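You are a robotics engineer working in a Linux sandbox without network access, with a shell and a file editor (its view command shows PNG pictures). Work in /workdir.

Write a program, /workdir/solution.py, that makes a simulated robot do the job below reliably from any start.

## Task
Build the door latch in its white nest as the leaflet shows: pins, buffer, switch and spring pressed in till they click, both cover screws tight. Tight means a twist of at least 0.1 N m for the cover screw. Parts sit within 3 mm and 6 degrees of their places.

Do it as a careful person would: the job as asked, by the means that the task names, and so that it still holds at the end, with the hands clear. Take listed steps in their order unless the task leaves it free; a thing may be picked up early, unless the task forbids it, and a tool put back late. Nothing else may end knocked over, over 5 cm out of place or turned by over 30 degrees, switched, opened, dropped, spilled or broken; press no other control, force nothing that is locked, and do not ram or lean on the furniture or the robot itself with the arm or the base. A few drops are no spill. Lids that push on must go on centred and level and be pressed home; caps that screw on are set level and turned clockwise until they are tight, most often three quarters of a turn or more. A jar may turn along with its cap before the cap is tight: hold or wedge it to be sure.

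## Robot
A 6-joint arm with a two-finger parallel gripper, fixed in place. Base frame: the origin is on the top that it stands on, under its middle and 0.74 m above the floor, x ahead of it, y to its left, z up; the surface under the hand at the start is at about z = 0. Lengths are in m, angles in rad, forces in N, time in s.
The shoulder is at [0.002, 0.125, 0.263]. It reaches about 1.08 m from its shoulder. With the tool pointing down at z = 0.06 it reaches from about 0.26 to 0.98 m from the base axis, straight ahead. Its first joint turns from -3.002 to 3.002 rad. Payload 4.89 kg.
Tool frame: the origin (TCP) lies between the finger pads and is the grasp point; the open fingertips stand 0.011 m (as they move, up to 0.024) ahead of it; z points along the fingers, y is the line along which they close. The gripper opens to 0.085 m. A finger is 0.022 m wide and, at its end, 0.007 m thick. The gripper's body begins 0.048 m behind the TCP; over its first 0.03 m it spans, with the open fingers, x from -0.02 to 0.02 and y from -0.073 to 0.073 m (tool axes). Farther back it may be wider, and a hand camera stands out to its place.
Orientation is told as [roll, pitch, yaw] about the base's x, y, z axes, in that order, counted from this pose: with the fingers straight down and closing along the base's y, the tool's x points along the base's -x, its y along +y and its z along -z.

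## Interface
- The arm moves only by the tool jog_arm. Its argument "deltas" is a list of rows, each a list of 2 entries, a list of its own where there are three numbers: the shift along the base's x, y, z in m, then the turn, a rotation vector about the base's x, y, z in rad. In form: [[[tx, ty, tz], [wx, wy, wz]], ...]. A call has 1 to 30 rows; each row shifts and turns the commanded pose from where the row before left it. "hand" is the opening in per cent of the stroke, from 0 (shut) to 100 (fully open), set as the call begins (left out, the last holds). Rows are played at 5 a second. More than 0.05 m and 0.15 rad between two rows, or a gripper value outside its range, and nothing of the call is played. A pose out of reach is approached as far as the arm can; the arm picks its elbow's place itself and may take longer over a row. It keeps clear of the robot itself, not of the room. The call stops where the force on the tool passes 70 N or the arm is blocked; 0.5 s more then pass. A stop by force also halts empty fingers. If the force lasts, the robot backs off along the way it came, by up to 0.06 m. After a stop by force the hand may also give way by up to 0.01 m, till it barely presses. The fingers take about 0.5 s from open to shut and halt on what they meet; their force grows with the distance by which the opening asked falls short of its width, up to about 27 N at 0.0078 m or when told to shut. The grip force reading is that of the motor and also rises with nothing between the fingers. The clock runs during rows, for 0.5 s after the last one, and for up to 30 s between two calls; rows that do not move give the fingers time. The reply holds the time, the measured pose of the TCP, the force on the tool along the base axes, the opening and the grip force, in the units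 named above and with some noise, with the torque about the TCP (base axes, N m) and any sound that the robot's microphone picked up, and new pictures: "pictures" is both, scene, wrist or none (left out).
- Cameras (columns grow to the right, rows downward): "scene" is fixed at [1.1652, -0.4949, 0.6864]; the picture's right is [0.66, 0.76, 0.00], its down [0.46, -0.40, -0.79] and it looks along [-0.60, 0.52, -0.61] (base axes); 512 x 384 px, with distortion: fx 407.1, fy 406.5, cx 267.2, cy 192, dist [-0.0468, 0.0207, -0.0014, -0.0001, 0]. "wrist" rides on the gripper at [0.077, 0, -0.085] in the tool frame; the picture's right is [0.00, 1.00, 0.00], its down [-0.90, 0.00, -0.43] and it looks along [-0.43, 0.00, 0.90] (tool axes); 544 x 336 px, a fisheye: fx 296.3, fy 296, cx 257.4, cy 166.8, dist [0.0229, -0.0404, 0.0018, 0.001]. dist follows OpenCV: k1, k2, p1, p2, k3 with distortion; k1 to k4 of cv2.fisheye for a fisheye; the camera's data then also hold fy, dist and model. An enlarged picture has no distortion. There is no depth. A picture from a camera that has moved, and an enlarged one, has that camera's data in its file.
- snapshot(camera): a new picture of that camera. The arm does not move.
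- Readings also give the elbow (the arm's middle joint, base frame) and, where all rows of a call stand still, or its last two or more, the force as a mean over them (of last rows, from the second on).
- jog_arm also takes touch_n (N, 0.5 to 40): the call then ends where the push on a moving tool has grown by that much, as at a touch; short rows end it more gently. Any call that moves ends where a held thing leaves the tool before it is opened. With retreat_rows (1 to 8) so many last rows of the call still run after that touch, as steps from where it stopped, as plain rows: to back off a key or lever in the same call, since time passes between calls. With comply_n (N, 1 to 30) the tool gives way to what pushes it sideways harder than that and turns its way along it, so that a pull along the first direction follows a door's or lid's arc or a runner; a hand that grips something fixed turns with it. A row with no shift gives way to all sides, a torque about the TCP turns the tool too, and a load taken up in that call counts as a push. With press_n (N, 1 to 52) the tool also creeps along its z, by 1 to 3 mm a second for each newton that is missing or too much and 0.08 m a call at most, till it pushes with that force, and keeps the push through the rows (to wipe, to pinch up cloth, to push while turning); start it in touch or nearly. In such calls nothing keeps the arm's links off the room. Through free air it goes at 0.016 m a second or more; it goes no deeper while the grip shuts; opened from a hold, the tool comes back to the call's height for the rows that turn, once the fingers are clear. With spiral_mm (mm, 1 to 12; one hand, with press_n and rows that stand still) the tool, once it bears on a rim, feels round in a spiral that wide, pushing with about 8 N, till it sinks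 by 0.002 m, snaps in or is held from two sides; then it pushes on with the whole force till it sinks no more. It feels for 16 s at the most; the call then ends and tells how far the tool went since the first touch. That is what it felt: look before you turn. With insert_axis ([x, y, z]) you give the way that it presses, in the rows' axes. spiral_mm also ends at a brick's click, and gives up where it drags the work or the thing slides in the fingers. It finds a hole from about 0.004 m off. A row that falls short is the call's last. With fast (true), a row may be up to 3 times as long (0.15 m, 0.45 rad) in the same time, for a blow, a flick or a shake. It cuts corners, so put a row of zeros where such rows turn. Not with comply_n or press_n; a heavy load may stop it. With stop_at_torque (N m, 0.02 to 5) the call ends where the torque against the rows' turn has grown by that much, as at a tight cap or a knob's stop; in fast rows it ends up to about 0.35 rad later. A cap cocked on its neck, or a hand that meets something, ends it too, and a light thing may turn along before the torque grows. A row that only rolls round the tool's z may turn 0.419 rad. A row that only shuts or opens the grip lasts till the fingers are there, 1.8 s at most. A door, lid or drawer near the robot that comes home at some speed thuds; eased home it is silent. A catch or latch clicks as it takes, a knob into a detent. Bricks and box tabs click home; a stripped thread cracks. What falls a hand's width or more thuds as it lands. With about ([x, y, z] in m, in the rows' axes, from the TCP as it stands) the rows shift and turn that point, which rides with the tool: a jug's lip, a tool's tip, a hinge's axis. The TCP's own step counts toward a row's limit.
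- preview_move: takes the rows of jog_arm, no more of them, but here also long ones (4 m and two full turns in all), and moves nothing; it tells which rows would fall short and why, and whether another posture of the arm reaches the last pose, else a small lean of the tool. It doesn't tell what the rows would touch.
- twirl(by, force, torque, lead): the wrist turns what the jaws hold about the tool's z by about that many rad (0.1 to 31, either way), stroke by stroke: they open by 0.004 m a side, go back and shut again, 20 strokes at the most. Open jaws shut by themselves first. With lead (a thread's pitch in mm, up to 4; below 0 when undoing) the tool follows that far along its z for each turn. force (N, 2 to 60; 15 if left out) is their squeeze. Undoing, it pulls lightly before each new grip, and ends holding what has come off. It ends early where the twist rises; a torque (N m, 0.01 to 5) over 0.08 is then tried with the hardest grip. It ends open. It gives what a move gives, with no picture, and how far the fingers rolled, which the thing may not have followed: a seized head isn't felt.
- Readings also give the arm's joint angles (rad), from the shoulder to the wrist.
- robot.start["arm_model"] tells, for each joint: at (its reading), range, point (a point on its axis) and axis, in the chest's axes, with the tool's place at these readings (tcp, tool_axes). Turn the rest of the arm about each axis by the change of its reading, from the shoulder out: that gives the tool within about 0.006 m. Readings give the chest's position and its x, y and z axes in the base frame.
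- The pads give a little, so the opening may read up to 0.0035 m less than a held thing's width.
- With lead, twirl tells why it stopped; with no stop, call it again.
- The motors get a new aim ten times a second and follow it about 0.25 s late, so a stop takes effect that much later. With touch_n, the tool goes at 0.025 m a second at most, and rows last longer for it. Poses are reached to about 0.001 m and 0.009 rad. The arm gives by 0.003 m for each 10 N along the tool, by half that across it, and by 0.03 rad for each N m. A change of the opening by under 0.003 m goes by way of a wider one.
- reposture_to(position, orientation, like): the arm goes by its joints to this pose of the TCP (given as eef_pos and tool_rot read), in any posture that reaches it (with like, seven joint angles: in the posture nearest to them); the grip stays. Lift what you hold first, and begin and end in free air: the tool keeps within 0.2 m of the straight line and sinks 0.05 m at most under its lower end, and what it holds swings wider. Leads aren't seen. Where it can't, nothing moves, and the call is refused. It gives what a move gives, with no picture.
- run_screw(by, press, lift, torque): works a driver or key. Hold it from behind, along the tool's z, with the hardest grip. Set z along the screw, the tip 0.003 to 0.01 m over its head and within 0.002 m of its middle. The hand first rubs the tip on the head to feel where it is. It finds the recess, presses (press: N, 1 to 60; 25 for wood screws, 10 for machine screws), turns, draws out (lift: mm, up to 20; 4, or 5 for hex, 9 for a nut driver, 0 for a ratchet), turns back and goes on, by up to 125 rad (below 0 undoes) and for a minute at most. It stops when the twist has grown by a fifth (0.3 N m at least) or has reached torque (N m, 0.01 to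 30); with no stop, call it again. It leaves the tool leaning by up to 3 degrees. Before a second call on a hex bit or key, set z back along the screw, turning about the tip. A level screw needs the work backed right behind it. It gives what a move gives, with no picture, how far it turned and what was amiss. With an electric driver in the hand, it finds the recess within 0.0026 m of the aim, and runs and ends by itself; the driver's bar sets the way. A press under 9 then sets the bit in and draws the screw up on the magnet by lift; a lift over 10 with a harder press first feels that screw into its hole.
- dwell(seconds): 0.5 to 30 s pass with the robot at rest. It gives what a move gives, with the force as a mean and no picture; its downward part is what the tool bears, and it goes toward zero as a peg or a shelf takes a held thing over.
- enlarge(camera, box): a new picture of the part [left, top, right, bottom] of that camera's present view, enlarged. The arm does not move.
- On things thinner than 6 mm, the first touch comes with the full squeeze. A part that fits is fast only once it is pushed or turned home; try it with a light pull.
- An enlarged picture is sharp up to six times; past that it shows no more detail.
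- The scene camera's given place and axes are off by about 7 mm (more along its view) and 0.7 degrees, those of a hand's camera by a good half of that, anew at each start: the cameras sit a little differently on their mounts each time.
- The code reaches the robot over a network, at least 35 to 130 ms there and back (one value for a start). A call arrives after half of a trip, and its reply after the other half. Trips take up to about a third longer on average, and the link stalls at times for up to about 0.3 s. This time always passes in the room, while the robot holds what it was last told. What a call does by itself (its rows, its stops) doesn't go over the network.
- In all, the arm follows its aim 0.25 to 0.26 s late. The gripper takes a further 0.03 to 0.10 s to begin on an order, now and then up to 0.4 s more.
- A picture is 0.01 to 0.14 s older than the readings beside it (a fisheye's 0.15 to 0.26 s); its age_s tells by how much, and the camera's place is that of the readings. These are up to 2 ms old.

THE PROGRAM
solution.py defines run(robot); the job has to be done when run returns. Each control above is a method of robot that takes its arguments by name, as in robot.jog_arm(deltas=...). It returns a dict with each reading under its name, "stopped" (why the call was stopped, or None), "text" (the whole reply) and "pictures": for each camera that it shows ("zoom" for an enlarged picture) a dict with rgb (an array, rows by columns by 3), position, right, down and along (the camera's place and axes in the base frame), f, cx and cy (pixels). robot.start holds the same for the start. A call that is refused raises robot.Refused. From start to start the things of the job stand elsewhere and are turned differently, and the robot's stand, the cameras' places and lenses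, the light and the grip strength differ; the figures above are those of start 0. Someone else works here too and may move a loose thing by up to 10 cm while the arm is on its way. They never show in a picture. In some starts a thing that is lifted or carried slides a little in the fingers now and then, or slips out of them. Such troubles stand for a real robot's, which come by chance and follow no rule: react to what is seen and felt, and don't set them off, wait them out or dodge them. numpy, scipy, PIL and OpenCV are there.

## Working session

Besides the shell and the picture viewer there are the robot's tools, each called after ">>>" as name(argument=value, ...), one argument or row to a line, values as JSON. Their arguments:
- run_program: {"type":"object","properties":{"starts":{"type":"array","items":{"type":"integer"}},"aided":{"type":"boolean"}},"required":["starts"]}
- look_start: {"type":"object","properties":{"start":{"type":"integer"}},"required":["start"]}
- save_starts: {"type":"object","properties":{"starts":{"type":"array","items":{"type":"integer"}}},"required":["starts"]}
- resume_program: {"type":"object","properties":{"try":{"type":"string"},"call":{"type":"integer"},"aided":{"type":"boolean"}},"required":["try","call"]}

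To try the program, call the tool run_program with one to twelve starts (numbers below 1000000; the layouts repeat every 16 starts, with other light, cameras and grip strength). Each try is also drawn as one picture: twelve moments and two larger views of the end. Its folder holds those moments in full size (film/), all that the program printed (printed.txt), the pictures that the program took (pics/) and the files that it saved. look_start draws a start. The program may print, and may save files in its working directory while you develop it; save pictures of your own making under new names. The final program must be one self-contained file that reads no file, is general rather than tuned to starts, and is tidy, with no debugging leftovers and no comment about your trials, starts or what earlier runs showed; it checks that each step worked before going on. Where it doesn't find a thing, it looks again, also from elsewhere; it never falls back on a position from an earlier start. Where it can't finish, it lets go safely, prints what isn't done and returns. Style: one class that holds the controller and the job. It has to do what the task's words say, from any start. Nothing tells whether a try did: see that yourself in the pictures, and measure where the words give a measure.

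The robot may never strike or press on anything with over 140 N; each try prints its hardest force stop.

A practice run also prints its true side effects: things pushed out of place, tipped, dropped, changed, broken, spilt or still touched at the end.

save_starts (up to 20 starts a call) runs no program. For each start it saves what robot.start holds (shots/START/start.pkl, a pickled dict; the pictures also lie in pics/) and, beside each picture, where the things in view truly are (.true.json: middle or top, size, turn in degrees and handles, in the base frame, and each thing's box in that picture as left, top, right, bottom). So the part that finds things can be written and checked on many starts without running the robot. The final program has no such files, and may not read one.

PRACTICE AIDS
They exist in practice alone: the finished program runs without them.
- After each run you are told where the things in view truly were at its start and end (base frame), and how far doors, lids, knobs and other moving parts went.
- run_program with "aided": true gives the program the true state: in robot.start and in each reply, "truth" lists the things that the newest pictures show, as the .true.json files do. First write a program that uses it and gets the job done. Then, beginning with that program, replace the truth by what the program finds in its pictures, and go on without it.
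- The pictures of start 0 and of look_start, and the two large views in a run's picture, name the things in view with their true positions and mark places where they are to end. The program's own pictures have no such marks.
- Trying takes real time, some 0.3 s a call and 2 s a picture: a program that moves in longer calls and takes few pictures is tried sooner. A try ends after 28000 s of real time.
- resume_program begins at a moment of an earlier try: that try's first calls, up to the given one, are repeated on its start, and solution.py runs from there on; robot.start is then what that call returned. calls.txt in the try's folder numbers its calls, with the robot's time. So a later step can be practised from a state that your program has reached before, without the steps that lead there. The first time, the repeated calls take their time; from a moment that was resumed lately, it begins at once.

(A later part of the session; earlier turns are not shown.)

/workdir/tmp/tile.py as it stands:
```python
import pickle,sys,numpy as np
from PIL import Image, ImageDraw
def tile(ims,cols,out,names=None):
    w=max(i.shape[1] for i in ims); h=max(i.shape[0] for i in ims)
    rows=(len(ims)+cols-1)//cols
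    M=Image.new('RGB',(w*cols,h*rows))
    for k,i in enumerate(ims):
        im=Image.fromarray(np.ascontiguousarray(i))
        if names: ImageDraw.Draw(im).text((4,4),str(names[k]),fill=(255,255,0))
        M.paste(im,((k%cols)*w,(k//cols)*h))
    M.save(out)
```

```bash
cd /workdir && sed -n 280,412p src/ctrl.py
```

```text
                         for _, where in match(self.shapes["nest"], spun(np.eye(4), 120), [view], rough, 70, 1.5)[:6]]
                best = max(found, key=lambda item: item.agreement)
                if best.agreement > 0.5:
                    self.fixed["nest"] = self.thing("nest", shifted(best.where, (0, 0, -best.where[2, 3])))
                    return scene, view
            scene = make_view(self.robot.snapshot(camera="scene")["pictures"]["scene"])
        raise Unfinished("the nest was not found")

    def overview(self, spots):
        """Pictures from high above of these places in the nest's frame."""
        views = []
        for spot in spots:
            centre = apply(self.fixed["nest"].where, (*spot, 0))
            if self.go_to_see(centre, 450, (0.05, 0.2, 0.35, 0.5), rise=0.2):
                views.append(self.look([centre], 160))
        return views

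    def find_furniture(self, views):
        """Finds the leaflet, the tray and the screwdriver in its block, all of which the arm must spare."""
        nest, close = self.fixed["nest"].where, [view for view in views if view.tool is not None]

        def sheet(half, foot):
            return np.array([(x, z * 135 / 265 - 96.5, z) for z in range(40, 250, 40) for x in (-half, half)]
                            + [(x, foot * 135 / 265 - 96.5, max(foot, 0)) for x in np.linspace(-half, half, 14)])

        found = {}
        paper = [(view, cv2.morphologyEx(white, cv2.MORPH_CLOSE, np.ones((int(view.f[0] / 15),) * 2, np.uint8)))
                 for view, white in self.maps(views, None)]
        score, where = locate(paper, sheet(203, 8), sheet(222, -24), nest[:3, 3], 600, 5, np.radians(np.arange(0, 360, 2)))
        found["leaflet"] = score, [where @ LEAFLET_UP]
        score, where = locate(self.maps(close, HUES["tray"]), patch(78, 38, TRAY_TOP), rim(92, 52, TRAY_TOP),
                              nest[:3, 3], 500, 4, np.radians(np.arange(0, 180, 5)))
        found["tray"] = score, [where, where @ flat(0, 0, 0, np.pi)]
        score, where = locate(self.maps(views, HUES["driver"]), np.vstack([patch(15, 15, z) for z in (130, 170, 210)]),
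                              rim(34, 34, 170), nest[:3, 3], 600, 5, [0])
        where = locate(self.maps(close, HUES["block"]), rim(46, 29, 69), rim(62, 44, 70), where[:3, 3], 25, 2.5,
                       np.radians(np.arange(0, 180, 4)))[1]
        found["driver"] = score, [where]
        for kind, (score, poses) in found.items():
            if score > 0.2:
                fits = [fit(self.shapes[kind], where, close, (9, 9, 1e-3, 1e-5, 1e-5, 0.06), (12, 8, 6, 4, 3, 2, 1.5))
                        for where in poses]
                self.fixed[kind] = self.thing(kind, max(fits, key=lambda item: item.agreement).where)

    def calibrate(self, views):
        """Looks at the nest from several sides and works out its pose and how the camera really sits."""
        nest = self.fixed["nest"]
        centre = apply(nest.where, (0, 0, NEST_TOP))
        outward, close = heading(centre - self.arm.foot), []
        for azimuth, aside, tilt in ((-1.5, 0, 0.35), (0, 95, 0.3), (0, -95, 0.3), (1.5, 0, 0.55)):
            if self.go_to_see(centre, 230, (tilt, 0.15), outward + azimuth, aside=aside):
                close.append(self.look(apply(nest.where, rim(78, 55, NEST_TOP)), 6))
        best, dice = None, np.random.default_rng(0)
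        for attempt in range(24):
            guess = self.given_mount @ pose(dice.normal(0, 5, 3) * (attempt > 1))
            found = fit_with_camera(nest.shape, nest.where @ flat(0, 0, 0, np.pi * attempt), views + close, guess,
                                    self.given_mount, (30, 30, 0.2, 1e-5, 1e-5, 0.3))
            best = max(best or found, found, key=lambda item: item.agreement)
            if attempt > 2 and attempt % 2 and best.agreement > 0.8:
                break
        if len(close) < 3 or best.agreement < 0.6:
            raise Unfinished("the nest was not seen well enough")
        nest.where, self.mount = best.where, best.mount
        for view in views + close:
            self.remount(view)

    def remount(self, view):
        view.cam = view.tool @ self.mount

    # ----- finding the parts -----

    def mask(self, view, things):
        """Takes the pixels of these things, and of the fingers, out of a picture's free part."""
        taken = [silhouette(view, shape, where, 3) for shape, where in view.screens]
        for thing in things:
            if thing.kind in ("nest", "tray") or thing.kind == "frame" and any(thing is t for t in self.built):
                taken.append(drawn_edges(view, thing.shape, thing.where, 3.5))
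            else:
                taken.append(silhouette(view, thing.shape, thing.where, 3 + MARGINS.get(thing.kind, 0)))
        view.free = 1 - np.any(taken, 0).astype(np.float32)

    def floors(self, centre):
        """The heights of the surfaces that a thing near this point may lie on."""
        points = np.array([centre + (x, y, 0) for x in (-5, 5) for y in (-5, 5)])
        levels = np.zeros(len(points))
        for thing in [*self.fixed.values(), *self.built]:
            if thing.kind not in ("leaflet", "stand"):
                levels = np.maximum(levels, thing.where[2, 3] + top_of(thing.shape, apply(inv(thing.where), points)))
        return sorted(set(levels.round(1)))

    def colour_share(self, kind, views, where):
        """How well the colour at a pose suits a kind of part."""
        shares = []
        for view in views:
            tone = view.tone[silhouette(view, self.shapes[kind], where, 0)][None]
            if tone.size:
                if kind in HUES:
                    shares.append(min(3 * likeness(tone, HUES[kind]).mean(), 1))
                else:
                    grey = np.interp(np.linalg.norm(tone[..., 1:], axis=2), (0.12, 0.22), (1, 0))
                    shade = {"buffer": (1, 0), "claw": (1, 0.7), "pin": (0.6, 1), "screw": (0.6, 1)}.get(kind, (1, 1))
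                    shares.append((grey * np.interp(tone[..., 0], (-0.7, -0.4), shade)).mean())
        return np.mean(shares) if shares else 0.0

    def best_fit(self, kind, poses, views, slack=ON_TABLE):
        """The best of the fits that begin at these poses, as a thing."""
        others = [(thing.shape, thing.where) for thing in self.fixed.values() if thing.kind in ("nest", "tray")]
        fits = [fit(self.shapes[kind], where, views, slack, (2, 1.5, 1, 0.7, 0.5), others=others) for where in poses]
        for item in fits:
            item.evidence += 5 * (item.where[2, 2] > 0.95)
        best = max(fits, key=lambda item: item.evidence)
        thing = self.thing(kind, best.where, best.agreement * min(1, 0.3 + self.colour_share(kind, views, best.where)))
        thing.evidence = best.evidence
        thing.sure = thing.agreement > 0.55 and any(np.linalg.norm((view.cam - best.where)[:3, 3]) < 300 for view in views)
        return thing

    def recognise(self, kind, views, centre):
        """The likeliest pose of a small part near a point."""
        shape, poses = self.shapes[kind], []
        step = float(np.clip(1.6 / pixels_per_mm(views[0], centre), 0.4, 0.8))
        for floor in self.floors(centre):
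            for rank, rest in enumerate(self.rests[kind]):
                count = 1 if shape.round and abs(rest[2, 2]) > 0.99 else 24
                found = match(shape, spun(shifted(rest, (0, 0, floor)), count), views, centre, shape.radius * 0.8, step)
                poses += [(score * (1 if rank else 1.2), where) for score, where in found[:2]]
        poses = [where for _, where in sorted(poses, key=lambda item: -item[0])[:6]]
        poses += [where for where in self.sockets(kind) if np.linalg.norm(where[:2, 3] - centre[:2]) < 10]
        return self.best_fit(kind, poses, views)

    def sockets(self, kind):
        """The poses in which a round part can stand in a hole of the tray."""
        if "tray" not in self.fixed or kind not in SHANKS:
            return []
```

```bash
cd /workdir && cat src/parts.py src/dev.py
```

```text
from vision import *

# ---------------------------------------------------------------------------
# The kit.  Each part's frame is parallel to the latch's when the part is in place.
# ---------------------------------------------------------------------------

NEST_TOP = 20
PLATE = 3.9
DOWELS = ((-52, -28), (52, -30))
PIVOTS = ((-26, -8), (28, 10))
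POSTS = ((-52, 28), (52, 28))
TRAY_TOP, BUSH_TOP, BLOCK_TOP = 14, 26, 70
TRAY_HOLES = ((-64, 23, 4.4), (-64, -23, 4.4), (-20, 23, 3.6), (-20, -23, 3.6), (36, -23, 3.6))
BUSHES = ((24, 23), (62, 23))
LEAFLET_UP = pose(turn=np.full(3, 2 * np.pi / 3 / np.sqrt(3)))
BUFFER_HOLE, SWITCH_HOLE, SPRING_HOLE = (0, 17), (-28, 23), (50, -14)


def kit_shapes():
    stub = [(1.9, 0), (2.7, 0.8), (2.7, 3.75)]
    plate = [(-65, -36), (-59, -42), (-14, -42), (-7, -31), (-7, -4), (0, 0), (7, -4), (7, -36), (12, -42),
             (59, -42), (65, -36), (65, 36), (59, 42), (-59, 42), (-65, 36)]
    holes = ([(*p, 4.15) for p in DOWELS] + [(*p, 3.95) for p in PIVOTS]
             + [(*p, 3.1) for p in (BUFFER_HOLE, SWITCH_HOLE, SPRING_HOLE)])
    cover = [(-61, 33), (-58, 36), (58, 36), (61, 33), (61, 19), (40, -1), (20, -1), (12, 3), (-8, 3),
             (-17, -18), (-36, -18), (-61, 19)]
    claw = [(2, 15.8), (33, 15.8), (37.8, 11.8), (37.8, 5.2), (20, 5.2), (16.7, -1), (20, -7.2), (40.3, -7.2),
            (40.3, -14.8), (38.2, -16.8), (2, -16.8)] + ring(0, 0, 14.8, 250, 110, 11)
    pawl = [(-11.7, -4), (-11.6, -36.9), (-19.4, -36.9), (-19.4, -41), (-16.5, -44.6), (-3, -44.6), (0, -42),
            (0, -15.7)] + ring(0, 0, 10.8, -36, 160, 14)
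    lever = [(-3.4, 9.3), (1.6, 9.6), (49.1, -15.4), (53.9, -20.3), (51.9, -28.2), (44, -31), (3.9, -12.9),
             (-1.1, -28.9), (-8.1, -30.8), (-12, -27.8), (-9.9, 0), (-8.1, 5.7)]
    pad = [(-11, -38), (11, -38)] + ring(7, -4, 4, 0, 90, 5) + ring(-7, -4, 4, 90, 180, 5)
    backing = [(0, -6), (12, -6), (14, -10), (14, -38), (18, -43), (31, -46), (62, -92), (0, -92)]
    links = [(0, -39), (13, -39), (14, -92), (0, -92)]

    handle = [point for k, (x, y) in enumerate(((16, 16), (-16, 16), (-16, -16), (16, -16)))
              for point in ring(x, y, 5, 90 * k, 90 * k + 90, 5)]

    def tabs(x):
        return [piece for side in (-1, 1) for piece in (
            block(*sorted((side * x, side * (x + 22))), -11.7, 11.7, 0, 3.5),
            lathe(side * (x + 12), 0, [(4.7, 3.5), (4.7, 6.5)]))]

    return {
        "nest": solid(block(-78, 78, -55, 55, 0, 17.8), block(-75, 75, -52, 52, 0, NEST_TOP, seen=False), *tabs(78),
                      *[lathe(*p, [(3.95, NEST_TOP), (3.95, 26.7), (2, 29.6)]) for p in DOWELS], spacing=1.5),
        "tray": solid(block(-84, 84, -44, 44, 0, TRAY_TOP, TRAY_HOLES), *tabs(84),
                      *[lathe(*p, [(4.5, TRAY_TOP), (4.5, BUSH_TOP)], 3.2) for p in BUSHES], spacing=1.5),
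        "driver": solid(block(-52.5, 52.5, -35, 35, 0, 70), block(-21, 21, -21, 21, 100, 226),
                        block(-16, 16, -32, 32, 70, 114, seen=False), spacing=4),
        "block": solid(block(-52.5, 52.5, -35, 35, 0, BLOCK_TOP, [(0, 0, 5.3)]), spacing=2),
        "bit": solid(lathe(0, 0, [(0.8, 0), (3.2, 5), (3.2, 60)]), spacing=1),
        "handle": solid(prism(handle, 112, 218), block(-21.2, 21.2, -13, 13, 125.5, 189.5),
                        block(-5, 5, -1.1, 1.1, 218, 220), block(-1.1, 1.1, -5, 5, 218, 220),
                        lathe(0, 0, [(3.2, 64), (3.2, 86)]), lathe(0, 0, [(6, 86), (14, 98), (14, 112)]),
                        block(-4.5, 4.5, -31.5, 31.5, 98, 106, seen=False), spacing=2),
        "jaws": solid(prism(pad, -6.5, 6.5)),
        "finger": solid(block(0, 6.8, -38, 0, -11, 11), prism(backing, -8, 8), prism(links, -18, 18), spacing=3),
        "stand": solid(block(-150, 150, -300, 130, 0, 100), lathe(60, 0, [(76, 100), (60, 330)]), spacing=6),
        "leaflet": solid(prism([(-96.5, 0), (96.5, 0), (38.5, 265)], -210, 210), spacing=5),
        "frame": solid(prism(plate, 0, PLATE, holes), block(-34, 34, 38.6, 42, PLATE, 20.1),
                       *[lathe(*p, [(6.5, PLATE), (6.5, 23)], 3.25) for p in POSTS],
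                       *[lathe(*p, [(4, PLATE), (4, 5), (2.8, 5.8)]) for p in ((-13, -20), (22, -25))], spacing=1.3),
        "pin": solid(lathe(0, 0, [(2.8, 0), (3.8, 1), (3.8, 3.7), (7, 3.7), (7, 5.7), (5, 5.7), (5, 20.6),
                                  (3.55, 22.4), (3.55, 26.3), (2, 29.2)]), spacing=0.6),
        "buffer": solid(lathe(0, 0, stub + [(7.5, 3.75), (7.5, 15.75), (6, 17.75)]), spacing=0.6),
        "switch": solid(lathe(0, 0, stub), block(-10.75, 10.75, -4.75, 4.75, 3.8, 16.4),
                        block(-1.8, 3.8, -11.7, -4.75, 7.9, 13.4),
                        *[block(x - 1.4, x + 1.4, 4.75, 8.9, 8.7, 9.5) for x in (-7, 0, 7)], spacing=0.7, firm=3),
        "spring": solid(lathe(0, 0, stub), block(-4.8, 4.8, -5.8, 5.8, 4.1, 15.8),
                        block(-21.4, -19.3, -5.8, 5.8, 4, 16), block(-19.3, -4.8, -4, 4, 6.3, 14.3, seen=False),
                        spacing=0.7),
        "claw": solid(prism(claw, 0, 9.85, [(0, 0, 5.35)]), lathe(0, 0, [(9, 9.85), (9, 16.1)], 5.35)),
        "pawl": solid(prism(pawl, 0, 9.85, [(0, 0, 5.45)]), lathe(-5.9, -24, [(2.5, 9.85), (2.5, 14.7), (1.2, 15.9)])),
        "lever": solid(prism(lever, 0, 5.75, [(0, 0, 5.35), (-6, -24, 3.1)]),
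                       lathe(46, -23.2, [(6, 5.75), (6, 18.7), (5.3, 19.6)])),
        "cover": solid(prism(cover, 0, 2.8, [(*p, 3.6) for p in POSTS] + [(*p, 4) for p in PIVOTS]),
                       block(-19.8, 11.8, 14.3, 19.8, 2.8, 16.6), spacing=1.3),
        "screw": solid(lathe(0, 0, [(2.2, 0), (2.9, 0.8), (2.9, 12), (5.5, 12), (5.5, 14.5), (4.2, 16)]), spacing=0.5),
    }


def grip(point, angles, width, cost=0.0):
    """A way to hold a part: a point just under the top of the gripped faces and the headings of the closing line."""
    return Bag(point=point, angles=np.radians(angles), width=width, cost=cost)


ALONG_X, ALONG_Y, ALL_ROUND = (0, 180), (90, 270), range(0, 360, 15)
GRIPS = {
    "frame": [grip((0, 40.3, 17), ALONG_Y, 3.4)] + [grip((*p, 20), ALL_ROUND, 13, 12) for p in POSTS],
    "pin": [grip((0, 0, 18), (90,), 10)],
    "buffer": [grip((0, 0, 13.5), (90,), 15)],
    "switch": [grip((1, -3.5, 11.3), ALONG_Y, 16.5), grip((0, 0, 12.5), ALONG_X, 21.5, 2)],
    "spring": [grip((0, 0, 14), ALONG_Y, 11.6), grip((-8.3, 0, 13.5), ALONG_X, 26.2, 6)],
    "claw": [grip((0, 0, 14.5), ALL_ROUND, 18), grip((12, -0.5, 7.5), ALONG_Y, 32.6, 2)],
    "pawl": [grip((0, 0, 7.5), (-20, -12, 160, 168), 21.6), grip((-5.8, -26, 7.5), ALONG_X, 11.6, 1),
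             grip((-5.9, -24, 13.5), ALL_ROUND, 5, 6)],
    "lever": [grip((24, -12.1, 4), (64, 244), 17.4), grip((46, -23.2, 16), ALL_ROUND, 12, 6)],
    "cover": [grip((-4, 17.05, 14), ALONG_Y, 5.5), grip((-4, 17.05, 14), ALONG_X, 31.6, 6)],
    "screw": [grip((0, 0, 14.5), (90,), 11)],
}
HUES = {"pawl": (0.22, 0.75), "lever": (-0.5, -0.46), "switch": (0.85, 0.03), "spring": (-0.48, 0.27),
        "tray": (0.12, 0.19), "block": (0.28, 0.34), "driver": (1.07, 0.09)}
FACES = {"frame": PLATE, "cover": 2.8, "claw": 9.85, "pawl": 9.85, "lever": 5.75}
SHANKS = {"pin": (3.8, 3.7), "buffer": (2.7, 3.75), "screw": (2.9, 12)}
SMALL = ("switch", "spring", "buffer", "pin", "screw")


def step(kind, place, entry, top, straddle=0.0, clicks=False, yaw=0.0, short=0.0):
    """A step of the leaflet: a part, its place on the frame and how far above that it first meets its guide.

    `top` is where the fingertips, `straddle` apart, can press on it; they may have to let go `short` of its place."""
    return Bag(kind=kind, seat=flat(*place, np.radians(yaw)), entry=entry, top=top, straddle=straddle, clicks=clicks,
               short=short)


STEPS = [
    step("frame", (0, 0, 0), 9.6, (0, 12, PLATE)),
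    *[step("pin", (*pivot, 0.2), 3.7, (0, 0, 29.2), clicks=True) for pivot in PIVOTS],
    step("buffer", (*BUFFER_HOLE, 0.2), 3.7, (0, 0, 17.75), clicks=True),
    step("switch", (*SWITCH_HOLE, 0.2), 3.7, (0, 0, 16.4), clicks=True, short=3.5),
    step("spring", (*SPRING_HOLE, 0.2), 3.7, (0, 0, 15.8), clicks=True),
    step("claw", (*PIVOTS[0], 6), 23.4, (0, 0, 16.1), 13),
    step("pawl", (*PIVOTS[1], 6), 23.4, (0, 0, 9.85), 13, yaw=-1),
    step("lever", (*PIVOTS[1], 16), 13.4, (0, 0, 5.75), 13),
    step("cover", (0, 0, 23), 6.4, (-4, 17, 16.6)),
    *[step("screw", (*post, 14), 12, (0, 0, 16)) for post in POSTS],
]

# ---------------------------------------------------------------------------
# The hand.
# ---------------------------------------------------------------------------

FINGERS_DOWN = np.diag([-1.0, 1.0, -1.0, 1.0])
STROKE = 85.0
POLE = (-70, -200)


def tip_reach(opening):
    """How far the fingertips stand ahead of the tool's origin."""
    return np.sqrt(57.5 ** 2 - (opening / 2 - 5.5) ** 2) - 33.3


def hand_boxes(inner, outer):
    """Boxes (low, high, margin) round the hand's half at y > 0 while it opens from inner to outer."""
    tip = tip_reach(inner)
    return [(np.array(low, float), np.array(high, float), margin) for low, high, margin in (
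        ((-11, inner / 2, -30), (11, outer / 2 + 7, tip), 0),
        ((-7.5, inner / 2, -30), (7.5, outer / 2 + 14, tip - 4.5), 0),
        ((-14, inner / 2, -48), (14, outer / 2 + 40, tip - 34), 1),
        ((-20, 0, -80), (20, 73, -48), 2),
        ((-42, 0, -200), (42, 62, -78), 2),
        ((20, 0, -115), (100, 26, -68), 2))]


def holds(kind):
    """All the tool's poses, in a part's frame, that hold it; the best first."""
    found = []
    spots = [*itertools.product((9, 7, 5, 4, 3, 2, 1.2, 0.5), (0, 4, -4, 8, -8)), (0, 11), (0, -11)]
    for grip, pitch, (depth, side) in itertools.product(
            GRIPS[kind], np.radians((0, 10, -10, 20, -20, 30, -30, 45, -45, 60, -60, 70, -70)), spots):
        if depth == 0 and not 0.5 < pitch * np.sign(side) < 1:
            continue
        cost = grip.cost + 8 * abs(pitch) + 4 * np.exp(-depth / 2.5) + (side / 6) ** 2
        tail = pose(turn=(0, pitch, 0)) @ FINGERS_DOWN @ pose((side, 0, depth - tip_reach(grip.width)))
        found += [Bag(cost=cost, tool=flat(*grip.point, angle - np.pi / 2) @ tail, width=grip.width)
                  for angle in grip.angles]
    return sorted(found, key=lambda hold: hold.cost)
import pickle,time,traceback,os
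class Spy:
    def __init__(s,robot):
        s.r=robot; s.start=robot.start; s.Refused=robot.Refused; s.n=0; s.f=open('trace.txt','w'); s.truth=robot.start.get('truth'); s.clock=0; s.calls=[]
    def say(s,*a):
        s.f.write(f'[{s.n} {s.clock:.0f}s] '+' '.join(str(x) for x in a)+'\n'); s.f.flush()
    def __getattr__(s,name):
        def call(**k):
            r=getattr(s.r,name)(**k); s.n+=1; s.clock=r.get('clock',s.clock)
            if r.get('truth'): s.truth=r['truth']
            skip=('clock','eef_pos','tool_rot','ft_force','torque','width','grasp_force','joint angles','elbow','chest','mean force','joints allow')
            extra=[l for l in r['text'].split('\n') if l and not l.startswith(skip)] if name not in('enlarge','snapshot') else []
            s.calls.append((s.n,name,k,{a:b for a,b in r.items() if a not in('pictures','truth')}))
            if extra or r.get('stopped'): s.say('   ',name,{a:(round(b,2) if isinstance(b,float) else b) for a,b in k.items() if a not in('deltas','hand')},'|',' / '.join(extra)[:300],'F',r.get('ft_force'),'w',r.get('width'))
            return r
        return call
def fmt(m):
    return ' '.join(f'{x:.2f}' for x in m[:3,3])+' /'+' '.join(f'{x:.1f}' for x in np.degrees(rotvec(m)))+';'
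class Dev(LatchBuilder):
    def __init__(s,robot):
        s.spy=Spy(robot); s.say=s.spy.say; s.views=[]; s.t0=time.time(); s.tag=''; s.marks={}
        s.resumed=robot.start.get('clock',9)>1
        if s.resumed:
            L=pickle.load(open(RESUME[0],'rb')); s.spy.start=L['start']; s.spy.n=RESUME[1]
        LatchBuilder.__init__(s,s.spy)
        if s.resumed:
            S=L['marks'][RESUME[1]]
            for k,v in pickle.loads(S['all']).items(): setattr(s,k,v)
            s.mount=S['mount']
            for t in [*s.fixed.values(),*s.loose,*s.built]+([s.held] if s.held else []): t.shape=s.shapes[t.kind]
            s.jog([],settle=1)
    def look(s,*a,**k):
        v=LatchBuilder.look(s,*a,**k)
        s.views.append(dict(n=s.spy.n,tag=s.tag,jpg=cv2.imencode('.png',v.rgb)[1],cam=v.cam,tool=v.tool,f=v.f,c=v.c,width=s.held.width if s.held else s.width,truth=s.spy.truth,held=s.held and (s.held.kind,s.held.where.copy())))
        return v
    def state(s):
        things=[*s.fixed.values(),*s.loose,*s.built]+([s.held] if s.held else [])
        for t in things: t.shape=None
        blob=pickle.dumps({k:v for k,v in vars(s).items() if k not in('spy','say','views','t0','marks','robot','shapes','rests','reply','resumed','hand_picture')})
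        for t in things: t.shape=s.shapes[t.kind]
        return dict(all=blob,mount=s.mount,given=s.given_mount,arm=s.arm,grey=s.grey,fixed={k:t.where for k,t in s.fixed.items()},loose=[(t.kind,t.where,t.agreement,t.sure) for t in s.loose],built=[(t.kind,t.where) for t in s.built],n=s.spy.n)
    def mark(s,name):
        s.marks[s.spy.n]=s.state(); s.say('MARK',name,f'real {time.time()-s.t0:.0f} cpu {time.process_time():.0f}')
    def save(s):
        pickle.dump(dict(views=s.views,marks=s.marks,state=s.state(),start=s.robot.start,calls=s.spy.calls),open('log.pkl','wb'))
    def world(s):
        return ' '.join(f"{t.kind}:{t.agreement:.2f}{'!' if t.sure else ''}"+(f"(t{np.degrees(angle_between(t.where[:3,2],UP)):.0f})" if t.where[2,2]<0.99 else '') for t in s.loose)
    def plan(s,part,targets,*a,**k):
        t=time.time(); p=LatchBuilder.plan(s,part,targets,*a,**k); s.say('plan',part.kind,fmt(part.where),len(targets),p and (round(float(p.cost),1),fmt(p.hold.tool),p.opening),round(time.time()-t,1)); return p
    def pick(s,part,plan):
        r=LatchBuilder.pick(s,part,plan); s.say('pick',r,round(s.width,1)); return r
    def look_at_hold(s):
        w=s.held.where; r=LatchBuilder.look_at_hold(s); s.say('hold',s.held and fmt(pose(-w[:3,3])@s.held.where@inv(w)@pose(w[:3,3])),r); return r
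    def lower(s,target,*a,**k):
        r=LatchBuilder.lower(s,target,*a,**k); s.say('lower',r,s.held and fmt(inv(target)@s.tool@s.held.where),s.force,s.clicked); return r
    def press_home(s,*a):
        r=LatchBuilder.press_home(s,*a); s.say('press_home',round(r,2),s.clicked); return r
    def inspect(s,part,*a):
        w=part.where; r=LatchBuilder.inspect(s,part,*a); s.say('inspect',r,fmt(inv(w)@part.where),[(t['foot_top_z'],t['yaw'],t['tilt']) for t in s.spy.truth or [] if part.kind in t['name']]); return r
```

```bash
cd /workdir && cat src/vision.py
```

```text
from geom import *

# ---------------------------------------------------------------------------
# Pictures: projection, colours and the fit of a shape to a picture's edges.
# ---------------------------------------------------------------------------


def make_view(picture):
    """A picture with its camera; `img` is the square root of its light, which evens out contrast."""
    u, _, vt = np.linalg.svd(np.array([picture["right"], picture["down"], picture["along"]], float).T)
    cam = pose(np.array(picture["position"], float) * 1000)
    cam[:3, :3] = u @ vt
    rgb = np.ascontiguousarray(picture["rgb"], np.uint8)
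    img = cv2.GaussianBlur(np.sqrt(rgb.astype(np.float32) + 8) * 16, (0, 0), 0.9)
    return Bag(rgb=rgb, img=img, cam=cam, f=np.array([picture["f"], picture.get("fy", picture["f"])]),
               c=np.array([picture["cx"], picture["cy"]]), model=picture.get("model"),
               dist=picture.get("dist"), tool=None, screens=[], free=np.ones(rgb.shape[:2], np.float32))


def project(view, points):
    local = apply(inv(view.cam), points)
    xy = local[..., :2] / np.maximum(local[..., 2:], 1.0)
    r = np.linalg.norm(xy, axis=-1, keepdims=True) + 1e-9
    if view.model == "fisheye":
        t = np.arctan(r)
        xy = xy / r * t * (1 + sum(k * t ** (2 * i + 2) for i, k in enumerate(view.dist)))
    elif view.model == "radial":
        r = np.minimum(r, 1.2)
        xy = xy * (1 + view.dist[0] * r ** 2 + view.dist[1] * r ** 4)
    return xy * view.f + view.c


def on_plane(view, pixels, z):
    """Where the rays through these pixels of an enlarged picture meet the height z."""
    xy = (np.asarray(pixels, float) - view.c) / view.f
    rays = np.concatenate([xy, np.ones_like(xy[..., :1])], -1) @ view.cam[:3, :3].T
    return view.cam[:3, 3] + rays * (z - view.cam[2, 3]) / np.minimum(rays[..., 2:], -1e-3)


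def pixels_per_mm(view, point):
    return view.f[0] / max(apply(inv(view.cam), point)[2], 1.0)


def in_picture(view, uv, margin=3):
    h, w = view.rgb.shape[:2]
    return (uv[..., 0] > margin) & (uv[..., 1] > margin) & (uv[..., 0] < w - 1 - margin) & (uv[..., 1] < h - 1 - margin)


def sample(image, uv):
    uv = uv.astype(np.float32)
    return cv2.remap(image, uv[..., 0], uv[..., 1], cv2.INTER_LINEAR, borderMode=cv2.BORDER_REPLICATE)


def plan_grid(origin, half_x, half_y, step):
    """Points in the x-y plane of the pose `origin`, as a picture's rows and columns."""
    xs, ys = np.meshgrid(np.arange(-half_x, half_x + 1e-6, step), np.arange(-half_y, half_y + 1e-6, step))
    return apply(origin, np.dstack([xs, ys, np.zeros_like(xs)]))


def table_colour(views):
    return np.median(np.vstack([view.rgb[::4, ::4].reshape(-1, 3) for view in views]), 0)


def tones(view, grey):
    """Each pixel against the table, in logarithms: brightness, red over green and green over blue."""
    ratio = np.log((cv2.GaussianBlur(view.rgb.astype(np.float32), (0, 0), 0.8) + 4) / (grey + 4)).astype(np.float32)
    return np.dstack([ratio.mean(2), ratio[..., 0] - ratio[..., 1], ratio[..., 1] - ratio[..., 2]])


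def likeness(tone, hue):
    """How near each pixel is to a hue, from 0 to 1; without a hue, to the warm white of nest and paper."""
    if hue is None:
        return np.interp(tone[..., 1] + tone[..., 2], (0, 0.06, 0.17, 0.25), (0, 1, 1, 0)) * np.interp(
            tone[..., 0], (-0.3, 0.25), (0, 1))
    return np.clip(1.5 - 2.2 * np.linalg.norm(tone[..., 1:] - hue, axis=2) / np.linalg.norm(hue), 0, 1)


def locate(maps, inner, outer, centre, span, step, yaws):
    """The pose on the table at which (view, measure) maps are high at the inner points and low at the outer."""
    marks = np.vstack([inner, outer])
    weights = np.r_[np.full(len(inner), 1 / len(inner)), np.full(len(outer), -1 / len(outer))]
    reach, pad = int(span / step), int(np.linalg.norm(marks[:, :2], axis=1).max() / step) + 1
    layers = {}
    for z in set(marks[:, 2]):
        grid = plan_grid(flat(centre[0], centre[1], z), (reach + pad) * step, (reach + pad) * step, step)
        total, count = 0, 0
        for view, measure in maps:
            uv = project(view, grid)
            seen = in_picture(view, uv)
            total, count = total + sample(measure.astype(np.float32), uv) * seen, count + seen
        layers[z] = total / (count + 0.7)
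    best, size = (-np.inf, None), 2 * reach + 1
    for yaw in yaws:
        cells = np.round(apply(flat(0, 0, 0, yaw), marks)[:, :2] / step).astype(int) + pad
        score = sum(w * layers[z][i:i + size, j:j + size] for (j, i), z, w in zip(cells, marks[:, 2], weights))
        i, j = np.unravel_index(score.argmax(), score.shape)
        if score[i, j] > best[0]:
            best = (score[i, j], flat(centre[0] + (j - reach) * step, centre[1] + (i - reach) * step, 0, yaw))
    return best


def patch(half_x, half_y, z):
    """Points all over a level rectangle."""
    return np.array([(x, y, z) for x in np.linspace(-half_x, half_x, 7) for y in np.linspace(-half_y, half_y, 5)])


def rim(half_x, half_y, z):
    """Points round a level rectangle."""
    points = patch(half_x, half_y, z)
    return points[(np.abs(points[:, :2]) > (0.99 * half_x, 0.99 * half_y)).any(1)]


def find_edges(view, uv, normals, reach):
    """The offset along each normal of the likeliest edge within reach (pixels), and its strength."""
    steps = np.arange(-int(reach) - 2, int(reach) + 3)
    line = uv[:, None] + normals[:, None] * steps[:, None]
    aside = normals[:, None, ::-1] * (2, -2)
    profile = (sample(view.img, line) + sample(view.img, line + aside) + sample(view.img, line - aside)) / 3
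    slope = np.linalg.norm(profile[:, 2:] - profile[:, :-2], axis=2) / 2
    peaks = (slope[:, 1:-1] >= slope[:, :-2]) & (slope[:, 1:-1] > slope[:, 2:])
    merit = peaks * np.sqrt(slope[:, 1:-1]) * np.exp(-0.5 * (steps[2:-2] / (0.6 * reach)) ** 2)
    rows, best = np.arange(len(uv)), merit.argmax(1) + 1
    a, b, c = slope[rows, best - 1], slope[rows, best], slope[rows, best + 1]
    offset = steps[best + 1] + np.clip(0.5 * (a - c) / np.minimum(a - 2 * b + c, -1e-6), -0.5, 0.5)
    along = np.linalg.norm(sample(view.img, (uv + normals * offset[:, None])[:, None] + aside / 2)
                           - sample(view.img, (uv + normals * offset[:, None])[:, None] - aside / 2), axis=2)[:, 0] / 2
    return offset, np.maximum(b - along, 0) * (merit.max(1) > 0)


def edge_terms(view, shape, where, reach, others=()):
    """For each visible edge sample: its place, its misfit in mm, the misfit's gradient and its weight."""
    points, tangents, outline = visible_edges(shape, where, view.cam[:3, 3], [*others, *view.screens])
    points = apply(where, points)
    uv = project(view, points)
    run = project(view, points + 0.3 * tangents @ where[:3, :3].T) - uv
    scale = pixels_per_mm(view, apply(where, shape.middle))
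    keep = in_picture(view, uv) & (np.linalg.norm(run, axis=1) > 0.05 * scale)
    if keep.sum() < 8:
        return None
    points, uv, normals, outline = points[keep], uv[keep], unit(run[keep])[:, ::-1] * (-1, 1), outline[keep]
    reach_px = max(2.5, reach * scale)
    offset, strength = find_edges(view, uv, normals, reach_px)
    gradient = np.stack([np.sum((project(view, points + step) - uv) * normals, 1) for step in np.eye(3) * 0.1], 1) * 10
    clear = np.clip((strength - 0.7) / 3, 0, 1)
    weight = clear * np.where(outline, 1, 0.5) / (1 + (offset / (0.4 * reach_px)) ** 2) ** 2
    noise = max(0.8, 0.15 * scale) / scale
    agrees = np.clip((strength - 0.5) / 1.5, 0, 1) * (np.abs(offset) < max(1.3, 0.4 * scale))
    return Bag(points=points, misfit=offset / scale, gradient=gradient / scale, agrees=agrees, outline=outline,
               weight=weight / noise ** 2 * min(1, 60 / len(weight)))


def motion_terms(terms, axes):
    """How the misfits change with a small shift and turn in the frame `axes`."""
    rotation = axes[:3, :3]
    return np.hstack([terms.gradient @ rotation, np.cross(terms.points - axes[:3, 3], terms.gradient) @ rotation])


def nudge(where, axes, step):
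    return axes @ pose(step[:3], step[3:]) @ inv(axes) @ where


def fit(shape, where, views, slack, reaches=(2, 1.5, 1, 0.7, 0.5, 0.5), axes=None, others=(), anchor=None):
    """Moves a shape onto the pictures' edges; gives its pose, the share of its edges that agree and their weight.

    `slack` tells how far it may shift along and turn about the `axes` (the base's if none) from `anchor`."""
    anchor = where if anchor is None else anchor
    frame = np.eye(4) if axes is None else axes.copy()
    stiffness = 1 / np.square(slack)
    found = []
    for reach in reaches:
        frame[:3, 3] = apply(where, shape.middle)
        away = np.r_[frame[:3, 3] - apply(anchor, shape.middle), rotvec(where @ inv(anchor))]
        normal, rhs = np.diag(stiffness), -stiffness * (away.reshape(2, 3) @ frame[:3, :3]).ravel()
        found = [t for t in (edge_terms(view, shape, where, reach, others) for view in views) if t]
        for terms in found:
            jacobian = motion_terms(terms, frame)
            normal += jacobian.T @ (jacobian * terms.weight[:, None])
            rhs += jacobian.T @ (terms.weight * terms.misfit)
        where = nudge(where, frame, np.linalg.solve(normal, rhs))
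    if not found:
        return Bag(where=where, agreement=0.0, evidence=-99.0)
    lengths = np.concatenate([np.where(t.outline, 1, 0.4) for t in found]) * shape.spacing
    agreement = float(np.concatenate([t.agrees for t in found]) @ lengths / lengths.sum())
    return Bag(where=where, agreement=agreement, evidence=(agreement - 0.45) * lengths.sum() / len(found))


def fit_with_camera(shape, where, views, mount, given, slack):
    """Fits a shape and the hand camera's mount together; gives both and the share of edges that agree."""
    anchor = where
    stiffness = 1 / np.square(np.r_[slack, 6, 6, 6, 0.012, 0.012, 0.012])
    for reach in (15, 12, 10, 8, 6, 4, 3, 2, 1.5, 1.5, 1, 1):
        frame, off = pose(apply(where, shape.middle)), inv(given) @ mount
        away = np.r_[frame[:3, 3] - apply(anchor, shape.middle), rotvec(where @ inv(anchor)), off[:3, 3], rotvec(off)]
        normal, rhs, agrees = np.diag(stiffness), -stiffness * away, [0.0]
        for view in views:
            view.cam = view.tool @ mount
            terms = edge_terms(view, shape, where, reach)
            if terms:
                jacobian = np.hstack([motion_terms(terms, frame), -motion_terms(terms, view.cam)])
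                normal += jacobian.T @ (jacobian * terms.weight[:, None])
                rhs += jacobian.T @ (terms.weight * terms.misfit)
                agrees += list(terms.agrees)
        step = np.linalg.solve(normal, rhs)
        where, mount = nudge(where, frame, step[:6]), mount @ pose(step[6:9], step[9:])
    return Bag(where=where, mount=mount, agreement=float(np.mean(agrees)))


def edge_field(view, grid):
    """How clear an edge is at each point of a grid, times the cosine and sine of twice its direction."""
    uv = project(view, grid)
    scale = pixels_per_mm(view, grid.mean((0, 1))) * np.linalg.norm(grid[0, 1] - grid[0, 0])
    plan = sample(cv2.GaussianBlur(view.img, (0, 0), 0.4 * scale), uv)
    gx, gy = cv2.Sobel(plan, cv2.CV_32F, 1, 0) / 8, cv2.Sobel(plan, cv2.CV_32F, 0, 1) / 8
    xx, yy, xy = (gx * gx).sum(2), (gy * gy).sum(2), (gx * gy).sum(2)
    strength = np.sqrt(xx + yy)
    ridge = np.clip(2.5 * (strength / (cv2.GaussianBlur(strength, (0, 0), 2.5) + 0.5) - 0.8), 0, 1)
    clear = np.clip((strength - 0.8) / 4, 0, 1) * ridge * in_picture(view, uv) * sample(view.free, uv) / (xx + yy + 1e-6)
    return cv2.GaussianBlur(np.dstack([clear * (xx - yy), clear * 2 * xy]).astype(np.float32), (0, 0), 0.8)


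def match(shape, poses, views, centre, span, step, level=None):
    """Slides a shape in each of its poses over the table, up to `span` from the centre.

    Gives the best place of each pose with its score, best first.  With a level, only the edges at that
    height count, which look the same from everywhere."""
    poses = [shifted(p, (np.asarray(centre) - apply(p, shape.middle)) * (1, 1, 0)) for p in poses]
    height = apply(poses[0], shape.middle)[2] if level is None else level
    reach, size = int(span / step), int(shape.radius * (1.5 if level is None else 1.05) / step) + 2
    grid = plan_grid(flat(centre[0], centre[1], height), (reach + size) * step, (reach + size) * step, step)
    fields = [edge_field(view, grid) for view in views]
    found = []
    for where in poses:
        score = np.zeros((2 * reach + 1, 2 * reach + 1), np.float32)
        for view, field in zip(views, fields):
            eye = view.cam[:3, 3]
            if level is None:
                points, tangents, outline = visible_edges(shape, where, eye)
            else:
                chosen = shape.sharp & (np.abs(apply(where, shape.points)[:, 2] - level) < 0.5)
                points, tangents, outline = shape.points[chosen], shape.tangents[chosen], chosen[chosen]
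            ends = apply(where, np.array([points, points + 0.3 * tangents]))
            ends = (eye + (ends - eye) * (height - eye[2]) / (ends[..., 2:] - eye[2]))[..., :2]
            run = ends[1] - ends[0]
            weight = np.where(outline, 1, 0.5) * np.linalg.norm(run, axis=1)
            twice = 2 * np.arctan2(run[:, 1], run[:, 0])
            cells = np.clip(np.round((ends[0] - centre[:2]) / step).astype(int) + size, 0, 2 * size)
            template = np.zeros((2 * size + 1, 2 * size + 1, 2), np.float32)
            np.add.at(template, (cells[:, 1], cells[:, 0]),
                      -np.column_stack([np.cos(twice), np.sin(twice)]) * (weight / weight.sum())[:, None])
            score += cv2.matchTemplate(field, template, cv2.TM_CCORR) / len(views)
        i, j = np.unravel_index(score.argmax(), score.shape)
        found.append((float(score[i, j]), shifted(where, ((j - reach) * step, (i - reach) * step, 0))))
    return sorted(found, key=lambda item: -item[0])


def spun(rest, count):
    """A resting pose turned to `count` headings."""
    return [flat(0, 0, 0, yaw) @ rest for yaw in np.arange(count) * 2 * np.pi / count]


def silhouette(view, shape, where, margin):
    """The pixels that a shape covers, and those within `margin` mm of it."""
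    mask = np.zeros(view.rgb.shape[:2], np.uint8)
    for piece in shape.pieces:
        low, high = (apply(where, np.column_stack([piece.outline, np.full(len(piece.outline), z)]))
                     for z in (piece.low, piece.high))
        depth = apply(inv(view.cam), np.vstack([low, high]))[:, 2]
        if depth.max() > 30:
            low, high = (np.clip(project(view, p), -20000, 20000).round().astype(np.int32) for p in (low, high))
            for face in [low, high, *np.stack([low, np.roll(low, 1, 0), np.roll(high, 1, 0), high], 1)]:
                cv2.fillPoly(mask, [face], 1)
    scale = view.f[0] / np.linalg.norm(apply(where, shape.middle) - view.cam[:3, 3])
    return cv2.distanceTransform(1 - mask, cv2.DIST_L2, 3) <= margin * scale


def drawn_edges(view, shape, where, margin):
    """The pixels within `margin` mm of the edges that a shape shows."""
    mask = np.ones(view.rgb.shape[:2], np.uint8)
    uv = project(view, apply(where, visible_edges(shape, where, view.cam[:3, 3])[0]))
    columns, rows = uv[in_picture(view, uv, 0)].round().astype(int).T
    mask[rows, columns] = 0
    return cv2.distanceTransform(mask, cv2.DIST_L2, 3) <= margin * pixels_per_mm(view, apply(where, shape.middle))


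def busy_spots(view):
    """The places with much fine detail in the free part of a picture, as (strength, pixel); shadows have little."""
    scale = pixels_per_mm(view, on_plane(view, np.array(view.rgb.shape[1::-1]) / 2, 0))
    light = np.log(view.rgb.astype(np.float32).mean(2) + 20)
    fine, coarse = (cv2.GaussianBlur(light * view.free, (0, 0), mm * scale)
                    / (cv2.GaussianBlur(view.free, (0, 0), mm * scale) + 1e-6) for mm in (0.7, 1.8))
    detail = fine - coarse
    strength = np.sqrt(cv2.GaussianBlur(detail ** 2 * view.free, (0, 0), 3.5 * scale))
    peaks = strength == cv2.dilate(strength, np.ones((int(14 * scale) | 1,) * 2, np.uint8))
    return [(strength[i, j], np.array([j, i])) for i, j in np.argwhere(peaks & (strength > 0.025))]
```

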